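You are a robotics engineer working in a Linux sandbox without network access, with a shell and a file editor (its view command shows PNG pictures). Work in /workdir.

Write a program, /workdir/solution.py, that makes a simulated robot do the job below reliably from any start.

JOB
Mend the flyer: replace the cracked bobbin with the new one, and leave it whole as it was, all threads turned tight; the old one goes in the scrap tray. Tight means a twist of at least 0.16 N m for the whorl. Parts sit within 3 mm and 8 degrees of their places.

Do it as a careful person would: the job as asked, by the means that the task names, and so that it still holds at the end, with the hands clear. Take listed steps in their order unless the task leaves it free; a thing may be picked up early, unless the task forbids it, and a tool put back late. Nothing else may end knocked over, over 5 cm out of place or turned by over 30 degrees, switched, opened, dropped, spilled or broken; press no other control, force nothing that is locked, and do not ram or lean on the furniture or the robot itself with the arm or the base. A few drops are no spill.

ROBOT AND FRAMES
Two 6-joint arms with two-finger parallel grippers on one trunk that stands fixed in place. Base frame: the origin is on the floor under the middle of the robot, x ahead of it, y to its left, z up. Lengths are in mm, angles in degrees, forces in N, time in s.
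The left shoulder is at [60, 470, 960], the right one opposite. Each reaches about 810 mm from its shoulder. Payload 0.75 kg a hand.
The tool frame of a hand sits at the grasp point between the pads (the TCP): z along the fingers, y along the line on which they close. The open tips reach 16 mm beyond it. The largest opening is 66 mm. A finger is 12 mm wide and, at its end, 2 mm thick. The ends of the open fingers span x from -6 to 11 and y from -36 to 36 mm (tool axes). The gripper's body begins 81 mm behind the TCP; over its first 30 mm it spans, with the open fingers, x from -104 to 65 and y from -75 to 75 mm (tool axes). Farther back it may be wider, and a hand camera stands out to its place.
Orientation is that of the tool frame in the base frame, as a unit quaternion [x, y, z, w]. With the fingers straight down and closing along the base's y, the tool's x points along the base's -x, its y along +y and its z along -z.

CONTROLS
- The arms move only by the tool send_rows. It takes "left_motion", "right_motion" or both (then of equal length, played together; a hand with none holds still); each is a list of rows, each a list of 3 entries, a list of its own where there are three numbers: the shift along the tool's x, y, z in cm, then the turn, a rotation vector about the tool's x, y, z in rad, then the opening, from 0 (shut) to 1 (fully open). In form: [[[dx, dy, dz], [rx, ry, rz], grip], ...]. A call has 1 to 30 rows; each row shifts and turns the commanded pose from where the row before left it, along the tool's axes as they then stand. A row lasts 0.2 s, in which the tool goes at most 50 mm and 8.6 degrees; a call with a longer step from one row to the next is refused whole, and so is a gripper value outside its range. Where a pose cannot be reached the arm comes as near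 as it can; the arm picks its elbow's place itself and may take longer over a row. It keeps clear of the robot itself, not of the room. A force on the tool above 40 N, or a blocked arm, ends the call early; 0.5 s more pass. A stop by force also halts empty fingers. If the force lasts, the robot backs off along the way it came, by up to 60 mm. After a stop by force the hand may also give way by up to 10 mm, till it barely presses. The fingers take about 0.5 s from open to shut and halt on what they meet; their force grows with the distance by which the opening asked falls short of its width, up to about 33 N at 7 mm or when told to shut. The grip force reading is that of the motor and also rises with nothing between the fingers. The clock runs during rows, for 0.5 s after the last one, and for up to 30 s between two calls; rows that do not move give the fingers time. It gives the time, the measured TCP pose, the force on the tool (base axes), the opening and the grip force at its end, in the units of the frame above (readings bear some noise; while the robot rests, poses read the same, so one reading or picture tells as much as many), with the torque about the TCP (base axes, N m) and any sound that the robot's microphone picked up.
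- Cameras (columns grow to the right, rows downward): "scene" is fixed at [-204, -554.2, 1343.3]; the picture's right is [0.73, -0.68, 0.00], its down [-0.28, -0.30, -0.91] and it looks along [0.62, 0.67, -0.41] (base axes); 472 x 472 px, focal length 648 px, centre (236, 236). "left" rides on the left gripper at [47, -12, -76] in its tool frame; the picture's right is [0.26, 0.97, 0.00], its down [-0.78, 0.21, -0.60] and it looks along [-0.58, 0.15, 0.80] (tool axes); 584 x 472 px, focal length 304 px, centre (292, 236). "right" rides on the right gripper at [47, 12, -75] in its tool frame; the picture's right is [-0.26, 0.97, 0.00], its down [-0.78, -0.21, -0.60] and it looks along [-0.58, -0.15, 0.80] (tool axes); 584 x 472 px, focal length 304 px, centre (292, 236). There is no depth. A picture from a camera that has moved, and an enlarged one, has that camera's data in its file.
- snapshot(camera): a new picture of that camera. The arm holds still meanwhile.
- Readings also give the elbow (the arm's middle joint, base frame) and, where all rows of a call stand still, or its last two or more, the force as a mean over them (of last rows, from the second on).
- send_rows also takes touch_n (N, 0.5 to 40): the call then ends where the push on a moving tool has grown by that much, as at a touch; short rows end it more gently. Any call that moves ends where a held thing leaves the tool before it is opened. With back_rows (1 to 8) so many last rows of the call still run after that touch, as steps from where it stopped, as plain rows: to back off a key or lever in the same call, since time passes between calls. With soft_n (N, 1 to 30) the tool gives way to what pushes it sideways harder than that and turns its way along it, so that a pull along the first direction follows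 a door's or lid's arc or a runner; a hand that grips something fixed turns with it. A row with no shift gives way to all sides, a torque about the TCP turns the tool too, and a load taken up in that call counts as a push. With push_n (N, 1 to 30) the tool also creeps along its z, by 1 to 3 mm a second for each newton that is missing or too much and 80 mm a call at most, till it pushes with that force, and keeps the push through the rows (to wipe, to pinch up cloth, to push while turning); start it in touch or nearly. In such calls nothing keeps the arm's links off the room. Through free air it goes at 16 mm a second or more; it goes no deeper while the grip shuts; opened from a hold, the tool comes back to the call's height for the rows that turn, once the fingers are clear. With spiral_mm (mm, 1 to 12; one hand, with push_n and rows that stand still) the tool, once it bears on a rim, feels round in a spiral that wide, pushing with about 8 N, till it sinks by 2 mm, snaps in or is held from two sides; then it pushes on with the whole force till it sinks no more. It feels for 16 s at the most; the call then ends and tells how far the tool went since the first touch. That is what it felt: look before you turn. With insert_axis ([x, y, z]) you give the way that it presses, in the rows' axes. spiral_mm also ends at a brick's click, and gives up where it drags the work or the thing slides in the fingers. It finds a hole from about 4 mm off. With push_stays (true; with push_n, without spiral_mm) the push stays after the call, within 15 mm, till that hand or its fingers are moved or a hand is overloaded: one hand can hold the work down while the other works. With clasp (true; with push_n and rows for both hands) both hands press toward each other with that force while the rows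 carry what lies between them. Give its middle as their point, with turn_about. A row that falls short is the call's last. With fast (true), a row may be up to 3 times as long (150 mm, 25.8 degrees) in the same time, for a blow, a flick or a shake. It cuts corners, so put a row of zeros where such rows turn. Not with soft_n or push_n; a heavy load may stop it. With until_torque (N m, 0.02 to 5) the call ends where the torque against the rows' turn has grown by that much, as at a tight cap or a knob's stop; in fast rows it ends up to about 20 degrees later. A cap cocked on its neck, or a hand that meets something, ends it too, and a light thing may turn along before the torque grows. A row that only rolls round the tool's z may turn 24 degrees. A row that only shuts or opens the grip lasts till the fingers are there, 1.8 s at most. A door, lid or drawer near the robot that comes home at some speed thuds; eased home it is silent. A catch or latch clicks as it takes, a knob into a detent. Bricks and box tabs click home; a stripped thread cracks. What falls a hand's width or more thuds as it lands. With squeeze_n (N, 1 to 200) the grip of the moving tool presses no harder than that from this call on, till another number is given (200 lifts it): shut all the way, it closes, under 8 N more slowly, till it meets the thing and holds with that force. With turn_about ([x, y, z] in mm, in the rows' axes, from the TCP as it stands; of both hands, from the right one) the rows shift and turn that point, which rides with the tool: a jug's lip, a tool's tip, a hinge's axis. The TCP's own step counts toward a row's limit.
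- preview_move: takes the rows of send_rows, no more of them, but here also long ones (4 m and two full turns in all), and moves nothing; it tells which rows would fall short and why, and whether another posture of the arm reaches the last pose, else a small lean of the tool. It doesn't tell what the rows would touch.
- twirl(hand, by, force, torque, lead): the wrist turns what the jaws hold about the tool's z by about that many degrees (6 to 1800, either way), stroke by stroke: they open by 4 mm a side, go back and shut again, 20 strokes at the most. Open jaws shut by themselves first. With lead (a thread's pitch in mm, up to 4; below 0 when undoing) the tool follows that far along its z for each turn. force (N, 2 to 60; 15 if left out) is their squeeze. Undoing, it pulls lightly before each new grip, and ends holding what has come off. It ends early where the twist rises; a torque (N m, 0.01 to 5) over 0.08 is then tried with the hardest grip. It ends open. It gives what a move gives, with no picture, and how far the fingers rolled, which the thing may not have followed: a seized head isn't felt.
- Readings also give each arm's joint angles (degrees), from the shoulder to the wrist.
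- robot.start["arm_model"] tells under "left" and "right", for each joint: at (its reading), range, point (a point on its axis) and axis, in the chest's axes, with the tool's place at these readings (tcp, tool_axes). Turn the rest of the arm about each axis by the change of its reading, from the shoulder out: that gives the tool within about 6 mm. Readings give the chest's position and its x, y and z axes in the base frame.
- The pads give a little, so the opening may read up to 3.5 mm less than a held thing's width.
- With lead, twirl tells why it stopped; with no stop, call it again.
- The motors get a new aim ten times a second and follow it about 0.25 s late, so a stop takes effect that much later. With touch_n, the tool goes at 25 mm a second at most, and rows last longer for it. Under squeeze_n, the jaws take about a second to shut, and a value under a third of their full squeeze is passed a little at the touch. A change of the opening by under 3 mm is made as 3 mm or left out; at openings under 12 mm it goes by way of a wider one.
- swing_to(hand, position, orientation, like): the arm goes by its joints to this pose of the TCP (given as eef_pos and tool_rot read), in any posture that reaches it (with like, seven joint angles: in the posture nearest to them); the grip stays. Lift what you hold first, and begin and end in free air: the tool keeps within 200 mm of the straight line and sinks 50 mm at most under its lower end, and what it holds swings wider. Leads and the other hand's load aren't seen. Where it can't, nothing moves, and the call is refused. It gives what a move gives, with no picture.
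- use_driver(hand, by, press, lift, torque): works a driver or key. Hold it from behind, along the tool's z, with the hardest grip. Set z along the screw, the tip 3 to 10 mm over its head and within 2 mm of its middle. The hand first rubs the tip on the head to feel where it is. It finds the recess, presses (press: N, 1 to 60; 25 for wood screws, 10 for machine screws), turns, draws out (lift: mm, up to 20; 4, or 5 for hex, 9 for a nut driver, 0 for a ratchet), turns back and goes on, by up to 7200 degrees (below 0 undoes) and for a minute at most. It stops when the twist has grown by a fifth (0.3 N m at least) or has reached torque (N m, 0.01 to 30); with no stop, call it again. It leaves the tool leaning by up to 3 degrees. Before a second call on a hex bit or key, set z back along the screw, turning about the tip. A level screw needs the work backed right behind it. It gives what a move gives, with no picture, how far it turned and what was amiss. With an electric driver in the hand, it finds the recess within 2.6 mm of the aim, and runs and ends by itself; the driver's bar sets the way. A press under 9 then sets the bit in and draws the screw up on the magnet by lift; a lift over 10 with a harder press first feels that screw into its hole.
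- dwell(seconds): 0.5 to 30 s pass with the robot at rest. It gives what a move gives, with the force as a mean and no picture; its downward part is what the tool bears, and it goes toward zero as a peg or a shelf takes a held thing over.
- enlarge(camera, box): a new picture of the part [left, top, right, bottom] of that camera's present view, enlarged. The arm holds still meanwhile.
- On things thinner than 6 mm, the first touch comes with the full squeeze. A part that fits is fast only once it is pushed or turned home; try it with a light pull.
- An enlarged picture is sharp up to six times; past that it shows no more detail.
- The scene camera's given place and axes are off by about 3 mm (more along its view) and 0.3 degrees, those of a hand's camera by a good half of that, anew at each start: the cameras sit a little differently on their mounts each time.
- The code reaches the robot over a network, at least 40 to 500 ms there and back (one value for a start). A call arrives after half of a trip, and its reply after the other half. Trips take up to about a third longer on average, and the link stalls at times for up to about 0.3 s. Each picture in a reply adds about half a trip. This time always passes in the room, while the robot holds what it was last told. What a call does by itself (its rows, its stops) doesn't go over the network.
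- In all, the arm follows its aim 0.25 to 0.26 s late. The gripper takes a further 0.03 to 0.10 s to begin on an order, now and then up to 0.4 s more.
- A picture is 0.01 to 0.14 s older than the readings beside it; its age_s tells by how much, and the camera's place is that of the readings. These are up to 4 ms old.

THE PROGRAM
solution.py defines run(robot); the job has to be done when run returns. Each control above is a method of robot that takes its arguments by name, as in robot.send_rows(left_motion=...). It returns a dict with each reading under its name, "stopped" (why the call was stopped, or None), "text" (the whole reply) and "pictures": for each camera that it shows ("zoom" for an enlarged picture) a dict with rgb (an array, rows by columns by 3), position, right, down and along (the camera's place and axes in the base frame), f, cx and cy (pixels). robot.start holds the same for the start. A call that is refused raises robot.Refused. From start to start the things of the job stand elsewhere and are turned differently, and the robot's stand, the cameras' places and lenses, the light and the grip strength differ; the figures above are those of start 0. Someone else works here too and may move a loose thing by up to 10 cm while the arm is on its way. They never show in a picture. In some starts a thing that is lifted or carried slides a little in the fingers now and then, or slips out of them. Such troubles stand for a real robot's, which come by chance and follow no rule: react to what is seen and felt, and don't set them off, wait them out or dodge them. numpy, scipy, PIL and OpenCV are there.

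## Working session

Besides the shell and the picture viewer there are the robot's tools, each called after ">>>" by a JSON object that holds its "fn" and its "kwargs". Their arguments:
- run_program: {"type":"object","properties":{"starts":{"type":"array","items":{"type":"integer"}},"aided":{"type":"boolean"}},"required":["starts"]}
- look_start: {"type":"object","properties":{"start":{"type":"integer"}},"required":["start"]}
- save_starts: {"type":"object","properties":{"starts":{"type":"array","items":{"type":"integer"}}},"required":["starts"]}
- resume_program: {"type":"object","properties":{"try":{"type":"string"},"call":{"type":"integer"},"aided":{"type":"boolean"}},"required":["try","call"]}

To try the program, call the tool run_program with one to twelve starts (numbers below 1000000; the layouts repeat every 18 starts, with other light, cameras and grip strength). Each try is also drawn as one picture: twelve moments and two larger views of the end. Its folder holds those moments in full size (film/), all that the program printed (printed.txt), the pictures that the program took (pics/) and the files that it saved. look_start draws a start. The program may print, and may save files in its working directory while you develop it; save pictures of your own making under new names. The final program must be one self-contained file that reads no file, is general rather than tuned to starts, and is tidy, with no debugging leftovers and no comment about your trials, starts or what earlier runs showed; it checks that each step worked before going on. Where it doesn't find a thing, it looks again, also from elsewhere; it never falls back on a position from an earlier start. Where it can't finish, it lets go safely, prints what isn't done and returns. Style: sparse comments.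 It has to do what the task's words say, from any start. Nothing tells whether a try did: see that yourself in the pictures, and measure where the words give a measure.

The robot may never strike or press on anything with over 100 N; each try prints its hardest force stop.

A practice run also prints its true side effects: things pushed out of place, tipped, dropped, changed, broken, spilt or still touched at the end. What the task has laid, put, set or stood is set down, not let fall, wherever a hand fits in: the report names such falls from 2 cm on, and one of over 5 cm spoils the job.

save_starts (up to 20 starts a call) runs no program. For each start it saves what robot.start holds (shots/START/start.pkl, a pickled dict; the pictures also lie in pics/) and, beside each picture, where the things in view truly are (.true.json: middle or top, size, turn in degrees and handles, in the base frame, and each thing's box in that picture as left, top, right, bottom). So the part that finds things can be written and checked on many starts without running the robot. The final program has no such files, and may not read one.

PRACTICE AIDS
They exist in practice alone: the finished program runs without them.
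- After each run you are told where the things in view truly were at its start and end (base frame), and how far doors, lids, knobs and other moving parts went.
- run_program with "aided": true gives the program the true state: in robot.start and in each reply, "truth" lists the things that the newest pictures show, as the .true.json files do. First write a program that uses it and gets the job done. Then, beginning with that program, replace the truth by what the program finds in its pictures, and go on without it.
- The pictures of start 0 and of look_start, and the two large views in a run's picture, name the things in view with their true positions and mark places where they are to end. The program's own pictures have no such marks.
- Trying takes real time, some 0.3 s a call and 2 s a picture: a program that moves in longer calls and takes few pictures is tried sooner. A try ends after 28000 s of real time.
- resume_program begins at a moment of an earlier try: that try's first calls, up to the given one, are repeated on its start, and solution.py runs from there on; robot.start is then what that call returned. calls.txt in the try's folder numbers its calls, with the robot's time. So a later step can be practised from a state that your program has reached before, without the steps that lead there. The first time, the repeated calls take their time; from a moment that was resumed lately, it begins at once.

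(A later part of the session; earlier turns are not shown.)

View /workdir/pics/z1.png

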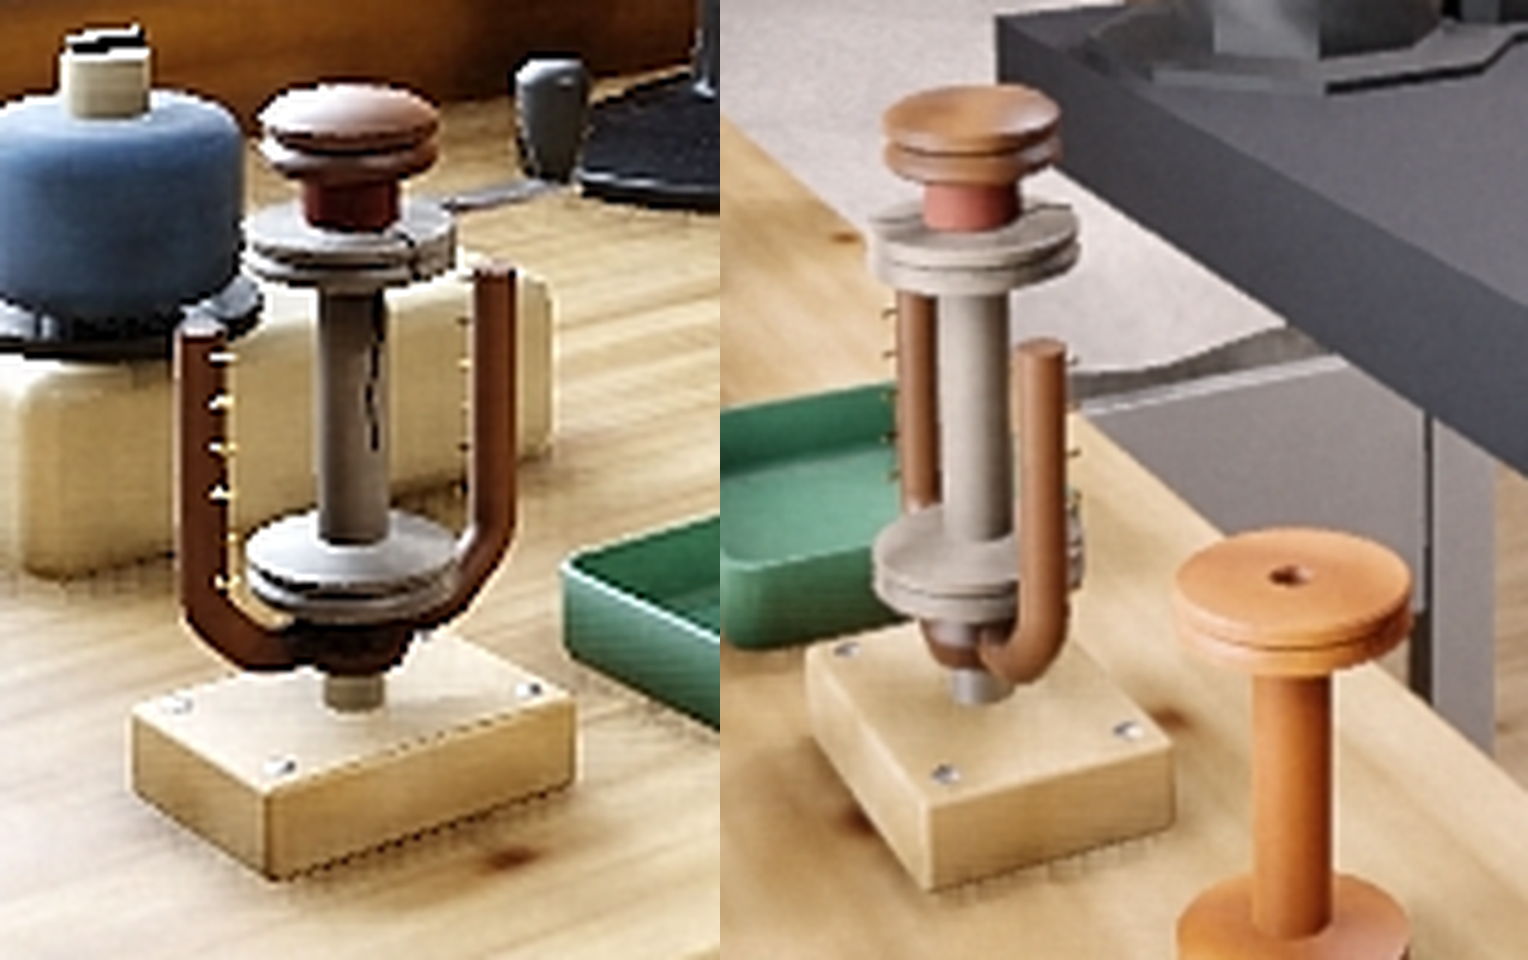

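```bash
cd /workdir; cat > solution.py <<'EOF'
import numpy as np, pickle, os
from scipy.spatial.transform import Rotation as Rot

def proj(p, X):
    d = np.asarray(X, float) - p['position']
    z = d @ p['along']
    return np.array([p['cx'] + p['f'] * (d @ p['right']) / z, p['cy'] + p['f'] * (d @ p['down']) / z])

def run(robot):
    s = robot.start
    print(os.getcwd(), dir(robot))
    T = {t['name']: t for t in s['truth']}
    print(s['truth'])
    sc = s['pictures']['scene']
    for X, half in [(T['whorl']['centre'], 39), (T['cracked bobbin']['centre'], 70), (T['new bobbin']['centre'], 45), (np.array(T['cracked bobbin']['centre'])-[0,0,65], 45)]:
        u, v = proj(sc, X)
        r = robot.enlarge(camera='scene', box=[int(u-half), int(v-half), int(u+half), int(v+half)])
        print(r['text'])
        print({k: {a: (b if a != 'rgb' else b.shape) for a, b in p.items()} for k, p in r['pictures'].items()})
    r = robot.send_rows(left_motion=[[[-1.0, 0, 0], [0, 0, 0], 1]]*3)
    print(r['text']); print(r.keys(), r['pictures'].keys())
    r = robot.send_rows(left_motion=[[[0, 0, 0], [0, 0, 0], 0]]*3)
    print(r['text']); print(r.keys(), r['pictures'].keys())
    r = robot.snapshot(camera='left')
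    print(r['text']); print(r.keys(), r['pictures'].keys()); print(r['truth'])
    r = robot.preview_move(left_motion=[[[-10.0, 0, 0], [0, 0, 0], 1]]*3)
    print(r)
EOF
```

```text
(no output)
```

>>> {"fn": "run_program", "kwargs": {"starts": [3], "aided": true}}

```text
start 3: the program ran to its end; ended at 6 s after 8 calls; force stops 0; side effects: none; picture: runs/003_start3/film.png
truly, at the start (base frame, mm): new bobbin middle [514.0, 253.0, 830.0], turned 18.0 degrees; leather collar middle [430.0, 60.0, 945.0], turned -90.0 degrees; whorl middle [430.0, 60.0, 963.0], turned -90.0 degrees; cracked bobbin middle [430.0, 60.0, 888.0], turned -90.0 degrees; scrap tray inside top [415.0, -105.0, 784.0], turned -90.0 degrees; scrap tray middle [415.0, -105.0, 795.0], turned -90.0 degrees; cake of yarn middle [480.0, -285.0, 807.0], turned -90.0 degrees; woven place mat middle [510.0, 374.0, 781.0], its own corners [[661.0, 318.0, 781.0], [660.0, 320.0, 783.0], [362.0, 322.0, 783.0], [361.0, 321.0, 781.0]], 52% lying open
truly, at the end (base frame, mm): new bobbin middle [514.0, 253.0, 830.0], turned 18.0 degrees; leather collar middle [430.0, 60.0, 945.0], turned -90.0 degrees; whorl middle [430.0, 60.0, 963.0], turned -90.0 degrees; cracked bobbin middle [430.0, 60.0, 888.0], turned -90.0 degrees; scrap tray inside top [415.0, -105.0, 784.0], turned -90.0 degrees; scrap tray middle [415.0, -105.0, 795.0], turned -90.0 degrees; cake of yarn middle [480.0, -285.0, 807.0], turned -90.0 degrees; woven place mat middle [510.0, 374.0, 781.0], its own corners [[661.0, 318.0, 781.0], [660.0, 320.0, 783.0], [362.0, 322.0, 783.0], [361.0, 321.0, 781.0]], 52% lying open
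me': 'cracked bobbin', 'centre': [430.0, 60.0, 888.0], 'size': [56.0, 53.0, 100.0], 'yaw': -90.0, 'tilt': 0, 'foot_top_z': [838.0, 938.0]}, {'name': 'scrap tray inside', 'top': [415.0, -105.0, 784.0], 'size': [124.0, 104.0], 'yaw': -90.0}, {'name': 'scrap tray', 'centre': [415.0, -105.0, 795.0], 'size': [135.0, 115.0, 30.0], 'yaw': -90.0, 'tilt': 0, 'foot_top_z': [780.0, 810.0]}, {'name': 'cake of yarn', 'centre': [480.0, -285.0, 807.0], 'size': [82.0, 82.0, 54.0], 'yaw': -90.0, 'tilt': 0, 'foot_top_z': [780.0, 834.0]}, {'name': 'woven place mat', 'centre': [510.0, 374.0, 781.0], 'corners': [[359.0, 431.0, 781.0], [361.0, 321.0, 781.0], [661.0, 318.0, 781.0], [660.0, 429.0, 781.0]], 'top_z': 785.0, 'own_corners': [[661.0, 318.0, 781.0], [660.0, 320.0, 783.0], [362.0, 322.0, 783.0], [361.0, 321.0, 781.0]], 'lies_open': 0.52}]
{'stopped': None, 'text': 'left hand would fall short: row 2, 3 (row 2: joint 5 at its end (1 is at the shoulder); short by 58.0 mm and 0.0 degrees; no clear posture reaches the last pose from here)', 'left hand would fall short': 'row 2, 3 (row 2: joint 5 at its end (1 is at the shoulder); short by 58.0 mm and 0.0 degrees; no clear posture reaches the last pose from here)', 'truth': [{'name': 'new bobbin', 'centre': [514.0, 253.0, 830.0], 'size': [56.0, 53.0, 100.0], 'yaw': 18.0, 'tilt': 0, 'foot_top_z': [780.0, 880.0]}, {'name': 'leather collar', 'centre': [430.0, 60.0, 945.0], 'size': [26.0, 25.0, 14.0], 'yaw': -90.0, 'tilt': 0, 'foot_top_z': [938.0, 952.0]}, {'name': 'whorl', 'centre': [430.0, 60.0, 963.0], 'size': [46.0, 46.0, 20.0], 'yaw': -90.0, 'tilt': 0, 'foot_top_z': [953.0, 972.0]}, {'name': 'cracked bobbin', 'centre': [430.0, 60.0, 888.0], 'size': [56.0, 53.0, 100.0], 'yaw': -90.0, 'tilt': 0, 'foot_top_z': [838.0, 938.0]}, {'name': 'scrap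 tray inside', 'top': [415.0, -105.0, 784.0], 'size': [124.0, 104.0], 'yaw': -90.0}, {'name': 'scrap tray', 'centre': [415.0, -105.0, 795.0], 'size': [135.0, 115.0, 30.0], 'yaw': -90.0, 'tilt': 0, 'foot_top_z': [780.0, 810.0]}, {'name': 'cake of yarn', 'centre': [480.0, -285.0, 807.0], 'size': [82.0, 82.0, 54.0], 'yaw': -90.0, 'tilt': 0, 'foot_top_z': [780.0, 834.0]}, {'name': 'woven place mat', 'centre': [510.0, 374.0, 781.0], 'corners': [[359.0, 431.0, 781.0], [361.0, 321.0, 781.0], [661.0, 318.0, 781.0], [660.0, 429.0, 781.0]], 'top_z': 785.0, 'own_corners': [[661.0, 318.0, 781.0], [660.0, 320.0, 783.0], [362.0, 322.0, 783.0], [361.0, 321.0, 781.0]], 'lies_open': 0.52}], 'pictures': {}}
```

```bash
cd /workdir; ls -R runs/003_start3; cat runs/003_start3/calls.txt; cut -c1-600 runs/003_start3/printed.txt; python3 -c "
from PIL import Image
import glob
fs=sorted(glob.glob('runs/003_start3/pics/*zoom*.png'))
ims=[Image.open(f) for f in fs]; print([i.size for i in ims])
w,h=ims[0].size
M=Image.new('RGB',(w*2,h*2))
for k,im in enumerate(ims): M.paste(im,((k%2)*w,(k//2)*h))
M.save('pics/z2.png')"
```

```text
runs/003_start3:
calls.txt
film
film.png
pics
printed.txt
solution.py

runs/003_start3/film:
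00_0s.png
01_0s.png
02_0s.png
03_5s.png
04_5s.png
05_5s.png
06_5s.png
07_5s.png
08_5s.png
09_6s.png
10_6s.png
11_6s.png

runs/003_start3/pics:
000_left.json
000_left.png
000_right.json
000_right.png
000_scene.json
000_scene.png
001_zoom.json
001_zoom.png
002_zoom.json
002_zoom.png
003_zoom.json
003_zoom.png
004_zoom.json
004_zoom.png
007_left.json
007_left.png
1 0.1 s enlarge
2 0.6 s enlarge
3 0.9 s enlarge
4 1.3 s enlarge
5 2.8 s send_rows
6 4.8 s send_rows
7 5.1 s snapshot
8 5.5 s preview_move
/workdir/runs/003_start3 ['Refused', '__class__', '__delattr__', '__dict__', '__dir__', '__doc__', '__eq__', '__firstlineno__', '__format__', '__ge__', '__getattr__', '__getattribute__', '__getstate__', '__gt__', '__hash__', '__init__', '__init_subclass__', '__le__', '__lt__', '__module__', '__ne__', '__new__', '__reduce__', '__reduce_ex__', '__repr__', '__setattr__', '__sizeof__', '__static_attributes__', '__str__', '__subclasshook__', '__weakref__', '_answer', '_n', 'start']
[{'name': 'new bobbin', 'centre': [514.0, 253.0, 830.0], 'size': [56.0, 53.0, 100.0], 'yaw': 18.0, 'tilt': 0, 'foot_top_z': [780.0, 880.0]}, {'name': 'leather collar', 'centre': [430.0, 60.0, 945.0], 'size': [26.0, 25.0, 14.0], 'yaw': -90.0, 'tilt': 0, 'foot_top_z': [938.0, 952.0]}, {'name': 'whorl', 'centre': [430.0, 60.0, 963.0], 'size': [46.0, 46.0, 20.0], 'yaw': -90.0, 'tilt': 0, 'foot_top_z': [953.0, 972.0]}, {'name': 'cracked bobbin', 'centre': [430.0, 60.0, 888.0], 'size': [56.0, 53.0, 100.0], 'yaw': -90.0, 'tilt': 0, 'foot_top_z': [838.0, 938.0]}, {'name': 'scrap tray inside', 'top': [
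6.05 times; it has an f, cx and cy of its own
{'zoom': {'position': array([-268.6,  535.7, 1162.3]), 'right': array([-0.6175, -0.7866,  0.    ]), 'down': array([-0.1148,  0.0901, -0.9893]), 'along': array([ 0.7781, -0.6109, -0.146 ]), 'f': 3334.6, 'cx': 459.9, 'cy': -48.4, 'age_s': 0.049, 'rgb': (472, 472, 3)}}
3.37 times; it has an f, cx and cy of its own
{'zoom': {'position': array([-268.6,  535.7, 1162.3]), 'right': array([-0.6175, -0.7866,  0.    ]), 'down': array([-0.1148,  0.0901, -0.9893]), 'along': array([ 0.7781, -0.6109, -0.146 ]), 'f': 1857.9, 'cx': 360.7, 'cy': -77.5, 'age_s': 0.049, 'rgb': (472, 472, 3)}}
5.24 times; it has an f, cx and cy of its own
{'zoom': {'position': array([-268.6,  535.7, 1162.3]), 'right': array([-0.6175, -0.7866,  0.    ]), 'down': array([-0.1148,  0.0901, -0.9893]), 'along': array([ 0.7781, -0.6109, -0.146 ]), 'f': 2890.0, 'cx': 1148.5, 'cy': -503.5, 'age_s': 0.049, 'rgb': (472, 472, 3)}}
5.24 times; it has an f, cx and cy of its own
{'zoom': {'position': array([-268.6,  535.7, 1162.3]), 'right': array([-0.6175, -0.7866,  0.    ]), 'down': array([-0.1148,  0.0901, -0.9893]), 'along': array([ 0.7781, -0.6109, -0.146 ]), 'f': 2890.0, 'cx': 424.8, 'cy': -456.3, 'age_s': 0.039, 'rgb': (472, 472, 3)}}
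clock: 2.8
left_eef_pos: [319.1, 202.8, 1124.4]
left_tool_rot: [-0.001, 1.0, 0.003, -0.002]
left_force: [-4.2, 3.5, -4.6]
left_ft_torque: [-0.11, -0.07, 0.01]
left_grip_width: 65.9
left_grip_force: 0.1
left_joint angles: [45.9, 4.3, 0.0, 72.4, -0.1, 103.8, 46.0]
left_elbow: [117.1, 411.0, 1255.1]
right_eef_pos: [277.0, -86.8, 1123.1]
right_tool_rot: [0.0, 1.0, -0.006, -0.003]
right_force: [-2.6, -4.9, -4.1]
right_ft_torque: [0.15, -0.06, 0.0]
right_grip_width: 65.9
right_grip_force: 0.1
right_joint angles: [60.5, 20.6, 0.0, 49.3, -0.1, 110.9, 60.5]
right_elbow: [140.1, -329.0, 1220.1]
left joints allow a turn about the tool's z of: [220.0, -130.0]
chest position: [0.1, 0.1, 960.2]
chest axes: [[1.0, 0.0, 0.0], [0.0, 1.0, 0.0], [0.0, 0.0, 1.0]]
dict_keys(['stopped', 'text', 'clock', 'left_eef_pos', 'left_tool_rot', 'left_force', 'left_ft_torque', 'left_grip_width', 'left_grip_force', 'left_joint angles', 'left_elbow', 'right_eef_pos', 'right_tool_rot', 'right_force', 'right_ft_torque', 'right_grip_width', 'right_grip_force', 'right_joint angles', 'right_elbow', "left joints allow a turn about the tool's z of", 'chest position', 'chest axes', 'truth', 'pictures']) dict_keys([])
clock: 4.8
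left_eef_pos: [319.6, 202.8, 1124.5]
left_tool_rot: [-0.001, 1.0, 0.004, -0.003]
left_force: [-3.0, 0.8, -0.7]
left_mean force: [-2.87, 2.36, -2.2]
left_ft_torque: [0.05, 0.06, -0.02]
left_grip_width: 0.0
left_grip_force: 20.0
left_joint angles: [45.9, 4.5, 0.0, 72.1, -0.1, 104.0, 45.9]
left_elbow: [118.0, 411.0, 1254.1]
right_eef_pos: [277.0, -86.6, 1123.4]
right_tool_rot: [0.0, 1.0, -0.006, -0.003]
right_force: [-2.4, -4.2, -2.5]
right_mean force: [-2.27, -4.45, -3.71]
right_ft_torque: [0.1, -0.03, 0.04]
right_grip_width: 65.9
right_grip_force: 0.1
right_joint angles: [60.5, 20.7, 0.0, 49.2, -0.1, 110.9, 60.5]
right_elbow: [140.1, -329.0, 1220.1]
left joints allow a turn about the tool's z of: [220.0, -130.0]
chest position: [0.1, 0.1, 960.2]
chest axes: [[1.0, 0.0, 0.0], [0.0, 1.0, 0.0], [0.0, 0.0, 1.0]]
dict_keys(['stopped', 'text', 'clock', 'left_eef_pos', 'left_tool_rot', 'left_force', 'left_mean force', 'left_ft_torque', 'left_grip_width', 'left_grip_force', 'left_joint angles', 'left_elbow', 'right_eef_pos', 'right_tool_rot', 'right_force', 'right_mean force', 'right_ft_torque', 'right_grip_width', 'right_grip_force', 'right_joint angles', 'right_elbow', "left joints allow a turn about the tool's z of", 'chest position', 'chest axes', 'truth', 'pictures']) dict_keys([])
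taken
dict_keys(['stopped', 'text', 'taken', 'truth', 'pictures']) dict_keys(['left'])
[{'name': 'new bobbin', 'centre': [514.0, 253.0, 830.0], 'size': [56.0, 53.0, 100.0], 'yaw': 18.0, 'tilt': 0, 'foot_top_z': [780.0, 880.0]}, {'name': 'leather collar', 'centre': [430.0, 60.0, 945.0], 'size': [26.0, 25.0, 14.0], 'yaw': -90.0, 'tilt': 0, 'foot_top_z': [938.0, 952.0]}, {'name': 'whorl', 'centre': [430.0, 60.0, 963.0], 'size': [46.0, 46.0, 20.0], 'yaw': -90.0, 'tilt': 0, 'foot_top_z': [953.0, 972.0]}, {'name': 'cracked bobbin', 'centre': [430.0, 60.0, 888.0], 'size': [56.0, 53.0, 100.0], 'yaw': -90.0, 'tilt': 0, 'foot_top_z': [838.0, 938.0]}, {'name': 'scrap tray inside', 'top': [
{'stopped': None, 'text': 'left hand would fall short: row 2, 3 (row 2: joint 5 at its end (1 is at the shoulder); short by 58.0 mm and 0.0 degrees; no clear posture reaches the last pose from here)', 'left hand would fall short': 'row 2, 3 (row 2: joint 5 at its end (1 is at the shoulder); short by 58.0 mm and 0.0 degrees; no clear posture reaches the last pose from here)', 'truth': [{'name': 'new bobbin', 'centre': [514.0, 253.0, 830.0], 'size': [56.0, 53.0, 100.0], 'yaw': 18.0, 'tilt': 0, 'foot_top_z': [780.0, 880.0]}, {'name': 'leather collar', 'centre': [430.0, 60.0, 945.0], 'size': [26.0
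[(472, 472), (472, 472), (472, 472), (472, 472)]
```

View /workdir/pics/z2.png

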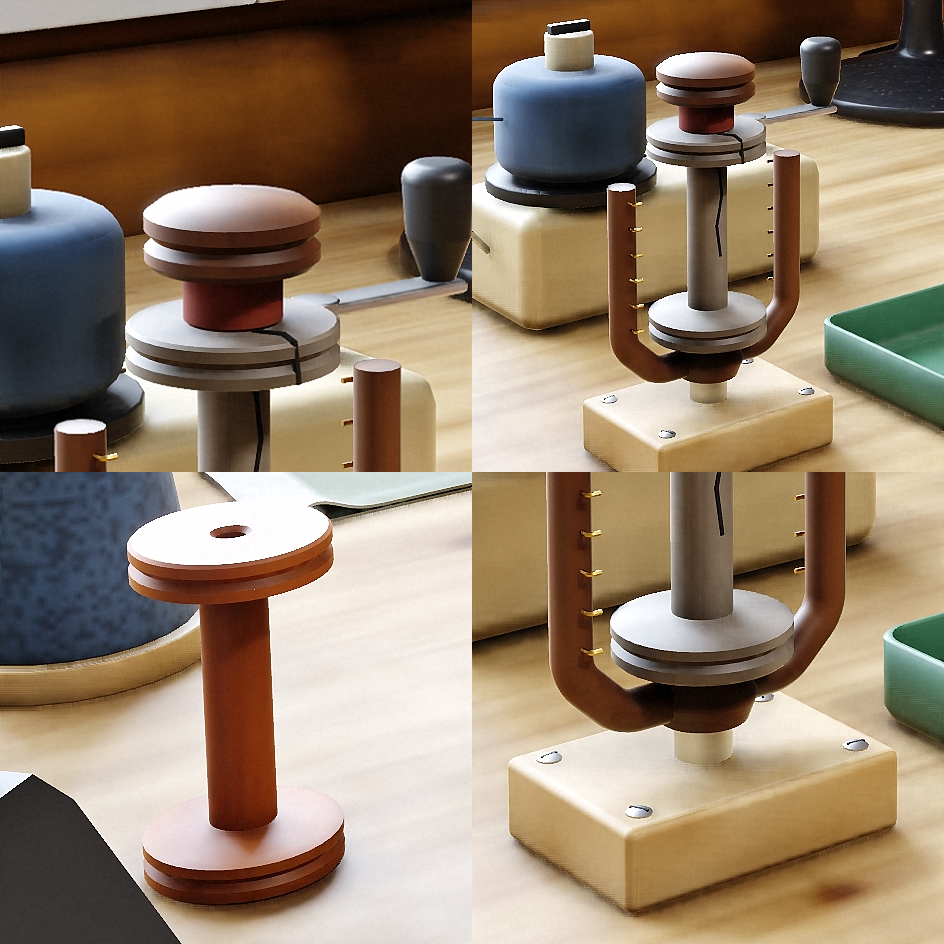

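```bash
cd /workdir; mkdir -p dev; cat > dev/kin.py <<'EOF'
import numpy as np, pickle
from scipy.spatial.transform import Rotation as Rot
def fk(m, q):
    R=np.eye(3); t=np.zeros(3)
    for a,p,q0,qq in zip(m['axis'],m['point'],m['at'],q):
        a=np.array(a,float)
        if not a.any(): continue
        Ri=Rot.from_rotvec(a/np.linalg.norm(a)*np.radians(qq-q0)).as_matrix(); p=np.array(p)
        t=t+R@(p-Ri@p); R=R@Ri
    return R@np.array(m['tcp'])+t+[0,0,960], R@np.array(m['tool_axes']).T
if __name__=='__main__':
    d=pickle.load(open('shots/3/start.pkl','rb'))
    for h in ['left','right']:
        m=d['arm_model'][h]; P=np.array(m['point'])
        print(m['at'],np.linalg.norm(P[3]-P[1]),np.linalg.norm(P[5]-P[3]),np.linalg.norm(m['tcp']-P[5]))
    m=d['arm_model']['left']
    print(fk(m,[45.9, 4.5, 0.0, 72.1, -0.1, 104.0, 45.9]))
    for e in [2,20,40,60,70,80,90,100,120,178]:
        p,R=fk(m,[0,0,0,e,0,0,0]); w=p-200*R[:,2]
        print(e,p.round(),R[:,2].round(2),R[:,0].round(2),np.linalg.norm(w-[60,470,960]))
    for i in range(18):
        d2=pickle.load(open(f'shots/{i}/start.pkl','rb'))
        print(i,(fk(m,d2['left_joint angles'])[0]-d2['left_eef_pos']).round(1), d2['left_joint angles'], d2['right_joint angles'])
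EOF
python3 dev/kin.py
```

```text
[49.18, 0.76, 0.0, 77.0, 0.01, 102.94, 49.18] 305.87007045476025 299.9179221053654 199.71286888931323
[60.48, 20.62, 0.0, 49.43, 0.0, 110.6, 60.45] 305.8242142146367 300.0002166665884 199.71154197992664
(array([ 319.62173706,  202.54359587, 1124.23604644]), array([[-1.00001251, -0.0010614 , -0.0052439 ],
       [-0.0011406 ,  1.00000342,  0.00846553],
       [ 0.00524025,  0.00856656, -0.99991667]]))
2 [ 137.  470. 1759.] [ 0.03 -0.    1.  ] [ 1.   -0.   -0.03] 603.5473339283332
20 [ 290.  470. 1730.] [ 0.34 -0.    0.94] [ 0.94 -0.   -0.34] 603.7328576055226
40 [ 441.  470. 1643.] [ 0.64 -0.    0.77] [ 0.77 -0.   -0.64] 586.5177614180836
60 [ 552.  470. 1510.] [ 0.87 -0.    0.5 ] [ 0.5  -0.   -0.87] 551.4837855894973
70 [ 589.  470. 1431.] [ 0.94 -0.    0.34] [ 0.34 -0.   -0.94] 527.5971238377682
80 [ 612.  470. 1347.] [ 0.98 -0.    0.17] [ 0.17 -0.   -0.98] 499.695870659329
90 [ 619.  470. 1260.] [ 1. -0.  0.] [ 0. -0. -1.] 467.99250368092817
100 [ 612.  470. 1173.] [ 0.98 -0.   -0.17] [-0.17 -0.   -0.99] 432.72849616935036
120 [ 552.  470. 1010.] [ 0.87 -0.   -0.5 ] [-0.5  -0.   -0.87] 352.61843210610834
178 [137. 470. 761.] [ 0.04 -0.   -1.  ] [-1.   -0.   -0.04] 69.994443431018
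0 [ 0.  -0.1  0.3] [50.1, 8.9, 0.0, 66.5, 0.0, 105.3, 50.0] [60.3, 18.6, 0.0, 52.7, 0.0, 109.4, 60.1]
1 [-0.3 -0.2 -0. ] [59.6, 8.3, 0.0, 67.3, 0.0, 105.0, 59.4] [60.1, 17.2, 0.0, 54.8, 0.0, 108.8, 60.1]
2 [-0.3  0.1  0.3] [37.2, -4.4, 0.0, 74.9, -0.1, 110.1, 37.1] [0.0, -19.2, 0.0, 90.8, 0.0, 108.9, 0.2]
3 [ 0.3 -0.7 -0.4] [49.2, 0.8, 0.0, 77.0, 0.0, 102.9, 49.2] [60.5, 20.6, 0.0, 49.4, 0.0, 110.6, 60.5]
4 [ 0.3 -0.   0.4] [49.1, -0.4, 0.0, 78.2, 0.1, 102.7, 49.0] [61.9, 40.5, 0.0, 14.7, 0.1, 125.6, 61.9]
5 [-0.  -0.1 -0.1] [49.4, 5.0, 0.0, 66.2, 0.0, 109.5, 49.3] [0.1, -19.3, 0.0, 90.8, -0.1, 108.9, -0.2]
6 [ 0.3  0.1 -0.1] [49.2, 1.8, 0.0, 75.7, 0.0, 103.1, 49.2] [60.8, 23.9, 0.0, 44.2, 0.1, 112.6, 60.7]
7 [-0.3 -0.   0.6] [49.4, 2.7, 0.0, 74.5, 0.0, 103.4, 49.2] [60.0, 14.5, 0.0, 58.6, 0.0, 107.6, 59.9]
8 [ 0.  -0.1 -0.5] [28.1, -9.3, 0.0, 88.2, 0.1, 101.7, 28.0] [0.0, -19.2, 0.0, 90.7, 0.0, 108.9, -0.2]
9 [-0.1 -0.  -0.1] [49.4, 2.8, 0.0, 74.5, -0.1, 103.4, 49.3] [60.7, 22.9, 0.0, 45.7, 0.0, 111.9, 60.5]
10 [-0.1 -0.3  0. ] [49.1, -1.4, 0.0, 79.5, 0.0, 102.5, 48.9] [61.5, 32.0, 0.0, 30.5, 0.0, 118.3, 61.4]
11 [-0.  -0.2 -0.4] [61.3, 29.7, 0.0, 34.7, 0.0, 116.5, 61.3] [49.4, 2.2, 0.0, 75.2, -0.1, 103.2, 49.3]
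12 [ 0.  -0.1 -0. ] [59.8, 12.6, 0.0, 61.4, 0.0, 106.7, 59.7] [59.9, 14.0, 0.0, 59.5, 0.1, 107.2, 59.7]
13 [-0.3  0.  -0.2] [61.9, 38.7, 0.0, 18.0, 0.0, 124.1, 61.8] [37.0, -7.5, 0.0, 86.2, 0.1, 101.8, 36.9]
14 [ 0.1 -0.1 -0.4] [49.2, 0.9, 0.0, 76.8, 0.1, 102.9, 49.1] [61.6, 33.4, 0.0, 28.1, 0.0, 119.4, 61.5]
15 [-0.1 -0.4  0.1] [49.7, 5.5, 0.0, 71.0, 0.1, 104.1, 49.6] [60.6, 21.8, 0.0, 47.6, 0.0, 111.3, 60.5]
16 [-0.1 -0.1 -0.5] [50.1, 8.8, 0.0, 66.8, 0.0, 105.3, 50.0] [60.2, 17.5, 0.0, 54.2, 0.1, 108.9, 60.0]
17 [ 0.4 -0.1  0. ] [49.0, -1.5, 0.0, 79.6, 0.1, 102.5, 48.9] [-0.1, -19.2, 0.0, 90.8, 0.1, 108.9, 0.1]
```

View /workdir/runs/003_start3/film.png

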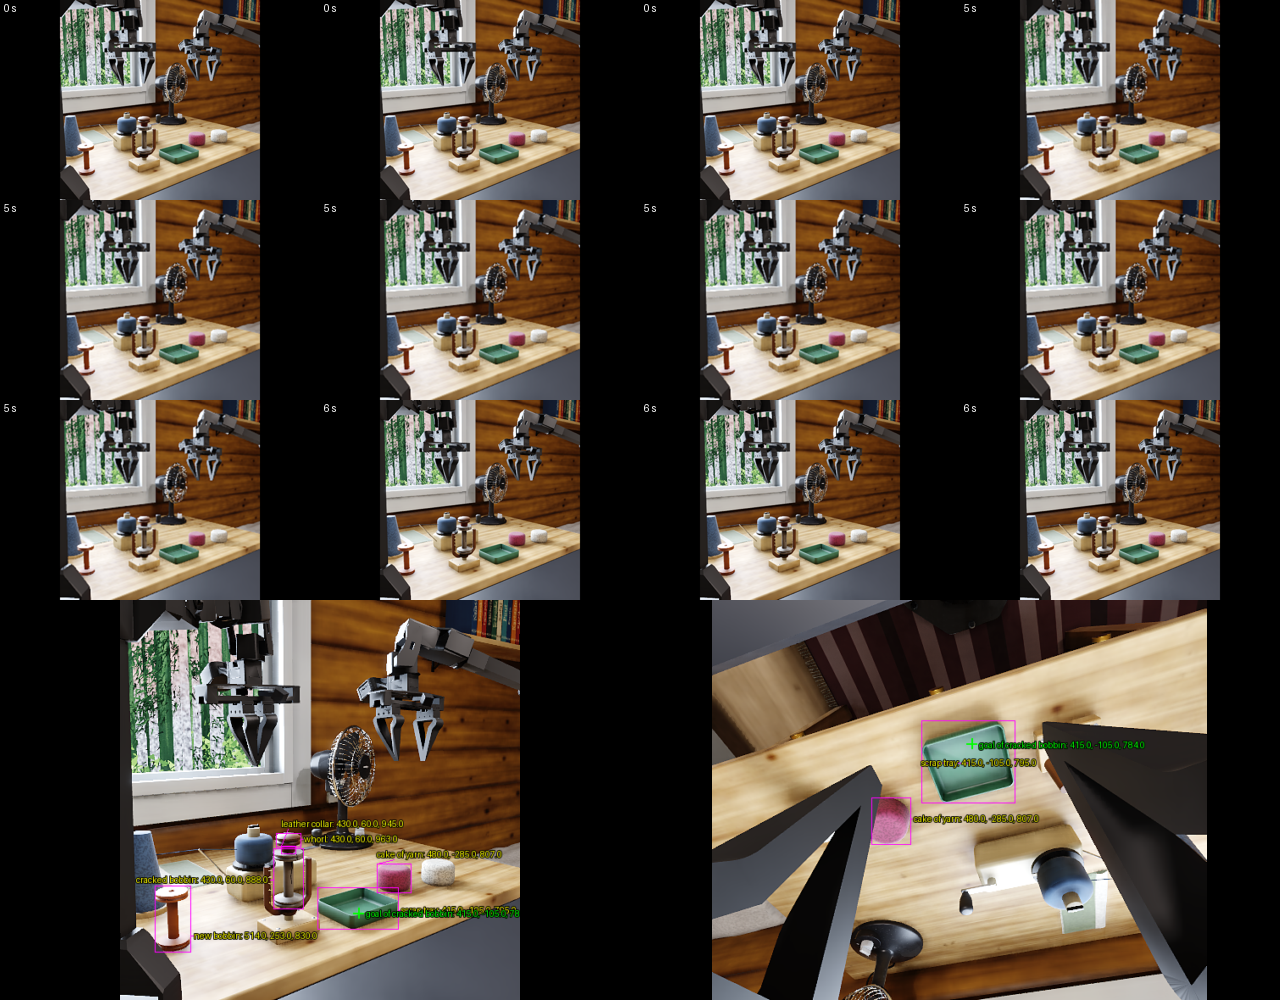

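```bash
cd /workdir; cat > dev/mot.py <<'EOF'
import numpy as np, pickle
from scipy.spatial.transform import Rotation as Rot
np.set_printoptions(precision=2, suppress=True, linewidth=200)
UP=np.array([0,0,1.])
def unit(v): v=np.asarray(v,float); return v/np.linalg.norm(v)
def rv(R): return Rot.from_matrix(R).as_rotvec()
def ex(v): return Rot.from_rotvec(v).as_matrix()
def proj(p, X):
    d = np.asarray(X, float) - p['position']
    z = d @ p['along']
    return np.stack([p['cx'] + p['f'] * (d @ p['right']) / z, p['cy'] + p['f'] * (d @ p['down']) / z],-1)
def hand_frame(az, tilt=0., roll=0.):
    a=np.array([np.cos(az),np.sin(az),0]); t=np.radians(tilt)
    z=np.sin(t)*a-np.cos(t)*UP; x=-np.cos(t)*a-np.sin(t)*UP
    return np.c_[x,np.cross(z,x),z]@ex([0,0,np.radians(roll)])
LOG=[]
class Arm:
    def __init__(s, robot, name):
        s.robot, s.name = robot, name
        s.read(robot.start)
        s.cp, s.cR = s.p.copy(), s.R.copy()
        s.grip = min(1.,s.width/65.9)
        s.shoulder=np.array([60,470 if name=='left' else -470,960.])
    def read(s, r):
        n=s.name
        if n+'_eef_pos' not in r: return r
        s.r=r
        s.p=np.array(r[n+'_eef_pos'],float); s.R=Rot.from_quat(r[n+'_tool_rot']).as_matrix()
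        s.width=r[n+'_grip_width']; s.force=np.array(r.get(n+'_mean force',r[n+'_force'])); s.q=np.array(r[n+'_joint angles'])
        return r
    def az(s,p): d=np.asarray(p)-s.shoulder; return np.arctan2(d[1],d[0])
    def rows(s,p,R,step=30.,turn=7.):
        p=np.asarray(p,float); w=rv(s.cR.T@R)
        n=int(max(1,np.ceil(np.linalg.norm(p-s.cp)/step),np.ceil(np.degrees(np.linalg.norm(w))/turn)))
        d=(p-s.cp)/n; out=[]
        for i in range(n):
            out.append([list(s.cR.T@d/10),list(w/n),s.grip]); s.cR=s.cR@ex(w/n)
        s.cp=p.copy()
        return out
    def send(s,rows,**kw):
        for i in range(0,len(rows),30):
            r=s.read(s.robot.send_rows(**{s.name+'_motion':rows[i:i+30]},**kw))
            if r['stopped']: print('STOP',r['stopped']); break
        return r
    def still(s,n=1): return [[[0,0,0],[0,0,0],s.grip]]*n
    def move(s,p,R=None,step=30.,wait=0,**kw):
        return s.send(s.rows(p,s.cR if R is None else R,step)+s.still(wait),**kw)
    def show(s,tag=''):
        print(tag,'t',s.r['clock'],'p',s.p,'p-cmd',s.p-s.cp,'rot-cmd',np.degrees(rv(s.R@s.cR.T)),'q',s.q,'F',s.force,'w',s.width,s.r[s.name+'_grip_force'],'T',s.r[s.name+'_ft_torque'])
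    def goto(s,p,R,n=3,tol=0.7,step=30.,verbose=False):
        p=np.asarray(p,float)
        s.move(p+s.cp-s.p,s.cR@s.R.T@R,step)
        for i in range(n):
            if verbose: s.show('  goto')
            e=p-s.p; w=rv(R@s.R.T)
            if np.linalg.norm(e)<tol and np.linalg.norm(w)<0.008: break
            s.move(s.cp+e,ex(w)@s.cR)
        if verbose: s.show('  goto end')
    def snap(s,tag,cam=None,box=None):
        cam=cam or s.name
        r=s.robot.snapshot(camera=cam) if box is None else s.robot.enlarge(camera=cam,box=[int(b) for b in box])
        pic=list(r['pictures'].values())[0]
        pickle.dump(dict(pic=pic,cam=cam,hand=s.name,p=s.p,R=s.R,q=s.q,width=s.width,truth=r.get('truth')),open(f'{tag}.pkl','wb'))
        return pic
    def zoom(s,tag,X,half,cam='scene',ref=None):
        u,v=proj(ref or s.robot.start['pictures']['scene'],X)
        return s.snap(tag,cam,[u-half,v-half,u+half,v+half])
EOF
cat > solution.py <<'EOF'
import sys; sys.path.insert(0,'/workdir/dev')
from mot import *
def run(robot):
    T = {t['name']: t for t in robot.start['truth']}
    L,Rr=Arm(robot,'left'),Arm(robot,'right')
    W=np.array(T['whorl']['centre'])
    Rr.move([300,-400,1150],hand_frame(0)); Rr.show('right')
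    az=L.az(W); R=hand_frame(az); a=np.array([np.cos(az),np.sin(az),0]); b=np.cross(UP,a)
    L.move(W-80*a+[0,0,110],R); L.show('a'); L.snap('a')
    L.send(L.still(5)); L.show('a2')
    L.move(W-40*a+[0,0,75],R); L.show('b'); L.snap('b')
    L.move(W+[0,0,42],R); L.show('c'); L.snap('c'); L.zoom('cz',W+[0,0,50],60)
    for d,nm in [(b,'b'),(-a,'a'),(-UP,'z')]:
        for sg in [1,1,1,1,1,-1,-1,-1,-1,-1,-1,-1,1,1]:
            L.move(L.cp+sg*d*1.0); print(nm,sg,np.array([a,b,UP])@(L.p-W),np.array([a,b,UP])@(L.cp-W),L.q,L.force)
    L.goto(W+[0,0,35],R,verbose=True); L.snap('d')
    for roll in [45,90,0,-45,-90,0]:
        L.move(L.cp,hand_frame(az,0,roll)); L.show(f'roll{roll}'); L.snap(f'roll{roll}')
    for tilt in [30,60]:
        Rt=hand_frame(az,tilt)
        L.move(W-Rt[:,2]*70,Rt); L.show(f'tilt{tilt}'); L.snap(f'tilt{tilt}')
    L.zoom('tz',W+[0,0,50],90)
EOF
```

```text
(no output)
```

>>> {"fn": "run_program", "kwargs": {"starts": [3], "aided": true}}

```text
start 3: the program ran to its end; ended at 79 s after 73 calls; force stops 0; side effects: none; picture: runs/004_start3/film.png
truly, at the start (base frame, mm): new bobbin middle [514.0, 253.0, 830.0], turned 18.0 degrees; leather collar middle [430.0, 60.0, 945.0], turned -90.0 degrees; whorl middle [430.0, 60.0, 963.0], turned -90.0 degrees; cracked bobbin middle [430.0, 60.0, 888.0], turned -90.0 degrees; scrap tray inside top [415.0, -105.0, 784.0], turned -90.0 degrees; scrap tray middle [415.0, -105.0, 795.0], turned -90.0 degrees; cake of yarn middle [480.0, -285.0, 807.0], turned -90.0 degrees; woven place mat middle [510.0, 374.0, 781.0], its own corners [[661.0, 318.0, 781.0], [660.0, 320.0, 783.0], [362.0, 322.0, 783.0], [361.0, 321.0, 781.0]], 52% lying open
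truly, at the end (base frame, mm): new bobbin middle [514.0, 253.0, 830.0], turned 18.0 degrees; leather collar middle [430.0, 60.0, 945.0], turned -90.0 degrees; whorl middle [430.0, 60.0, 963.0], turned -90.0 degrees; cracked bobbin middle [430.0, 60.0, 888.0], turned -90.0 degrees; scrap tray inside top [415.0, -105.0, 784.0], turned -90.0 degrees; scrap tray middle [415.0, -105.0, 795.0], turned -90.0 degrees; fourth handwork table drawer middle [500.0, 171.0, 655.0], slid to 0.0 (shut 0.0, open 340.0); cake of yarn middle [440.0, -405.0, 807.0], turned -90.0 degrees; cone of yarn middle [710.0, 240.0, 871.0], turned -90.0 degrees; yarn winder crank middle [650.0, -165.0, 882.0], turned to 0.0 degrees (shut 0.0, open 360.0); cake of yarn middle [480.0, -285.0, 807.0], turned -90.0 degrees; fifth handwork table drawer middle [501.0, -135.0, 655.0], slid to 0.0 (shut 0.0, open 340.0)
truly, parts that move: yarn winder crank turns from 0 (shut) to 360 (open) degrees: 0 at the start, 0 to 0 on the way, 0 at the end; fourth handwork table drawer slides from 0 (shut) to 340 (open) mm: 0 at the start, 0 to 0 on the way, 0 at the end; fifth handwork table drawer slides from 0 (shut) to 340 (open) mm: 0 at the start, 0 to 0 on the way, 0 at the end
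  0. 44.] [ 48.   53.2   0.   14.3   0.  112.7  -0.1] [-2.6  3.5  0. ]
z 1 [ 1.24 -0.72 30.2 ] [ 0.  0. 43.] [ 48.   54.7   0.   14.2   0.  112.7  -0.1] [ 1.8 -2.3 -0.5]
z 1 [ 1.95 -0.82 23.5 ] [ 0.  0. 42.] [ 48.   54.8   0.   15.4   0.  112.   -0.1] [ 3.3 -4.3  0. ]
  goto t 52.6 p [ 430.3   58.4 1002.2] p-cmd [  1.   -3.6 -14.3] rot-cmd [ 0.63  0.85 -0.19] q [ 48.   47.7   0.   26.    0.1 105.3   0. ] F [ 6.  -6.1  2.1] w 65.9 0.1 T [-0.01, -0.04, 0.01]
  goto t 53.6 p [ 429.    61.1 1006.6] p-cmd [ 0.  -2.5 -5.7] rot-cmd [ 0.4   0.33 -0.25] q [ 48.   47.9   0.   24.7  -0.2 106.9  -0.1] F [-4.1  3.3 -2.2] w 65.9 0.1 T [-0.12, -0.05, 0.01]
  goto t 54.5 p [ 429.2   61.3 1005.5] p-cmd [-0.8 -1.2  1.8] rot-cmd [-0.05 -0.1  -0.22] q [ 47.9  47.5   0.   25.8   0.  106.2   0. ] F [ 2.  -2.4  3.1] w 65.9 0.1 T [0.15, 0.13, 0.02]
  goto end t 55.5 p [430.1  60.9 999.3] p-cmd [-0.7 -0.3  3.1] rot-cmd [-0.2  -0.16 -0.19] q [ 47.9  48.2   0.   25.7   0.  106.1  -0.1] F [-1.7  1.7  0.3] w 65.9 0.1 T [0.09, 0.13, 0.0]
roll45 t 58.2 p [430.7  59.8 992.9] p-cmd [-0.1 -1.4 -3.3] rot-cmd [0.5  0.47 0.18] q [ 47.9  49.7   0.   24.    0.  107.  -44.9] F [-4.6  4.9 -3. ] w 65.9 0.1 T [-0.06, -0.02, -0.03]
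roll90 t 60.9 p [431.1  59.7 992.4] p-cmd [ 0.3 -1.5 -3.8] rot-cmd [0.45 0.42 0.03] q [ 47.9  49.7   0.   24.1   0.  106.8 -90.1] F [-4.3  4.6 -1.7] w 65.9 0.0 T [-0.1, -0.06, 0.04]
roll0 t 64.6 p [430.6  59.9 993.1] p-cmd [-0.2 -1.3 -3.1] rot-cmd [ 0.49  0.54 -0.48] q [ 47.9  49.8   0.   23.9   0.1 107.1  -0.6] F [-3.3  3.2 -1.1] w 65.9 0.1 T [-0.01, 0.01, 0.02]
roll-45 t 67.3 p [430.5  59.5 992.4] p-cmd [-0.3 -1.7 -3.8] rot-cmd [ 0.47  0.56 -0.5 ] q [ 47.9  49.9   0.   23.8   0.2 107.1  44.5] F [-5.8  6.6 -4.2] w 65.9 0.0 T [-0.12, -0.05, -0.02]
roll-90 t 69.9 p [430.8  59.9 992.1] p-cmd [ 0.  -1.3 -4.1] rot-cmd [ 0.52  0.57 -0.7 ] q [ 47.8  49.6   0.   24.4   0.2 106.8  89.3] F [-0.7  1.3  0. ] w 65.9 0.1 T [0.08, 0.04, 0.04]
roll0 t 73.8 p [431.1  60.5 992.5] p-cmd [ 0.3 -0.7 -3.7] rot-cmd [0.49 0.54 0.29] q [ 47.8  49.5   0.   24.4   0.  106.8   0. ] F [ 0.5 -0.1  0.7] w 65.9 0.1 T [-0.01, 0.04, -0.03]
tilt30 t 75.9 p [ 408.1   85.7 1010.6] p-cmd [  1.55  -0.28 -13.02] rot-cmd [1.65 1.17 0.21] q [47.9 13.7  0.  85.9 -0.3 52.4  0.3] F [ 4.7 -5.6  1.7] w 65.9 0.0 T [0.07, 0.12, 0.01]
tilt60 t 78.0 p [390.2 102.8 989.1] p-cmd [ 0.81 -2.21 -8.9 ] rot-cmd [ 1.22  1.05 -0.01] q [ 48.    2.4   0.  120.6   0.   -1.3  -0.1] F [ 3.6 -3.4  0.2] w 65.9 0.1 T [0.07, 0.06, -0.01]
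```

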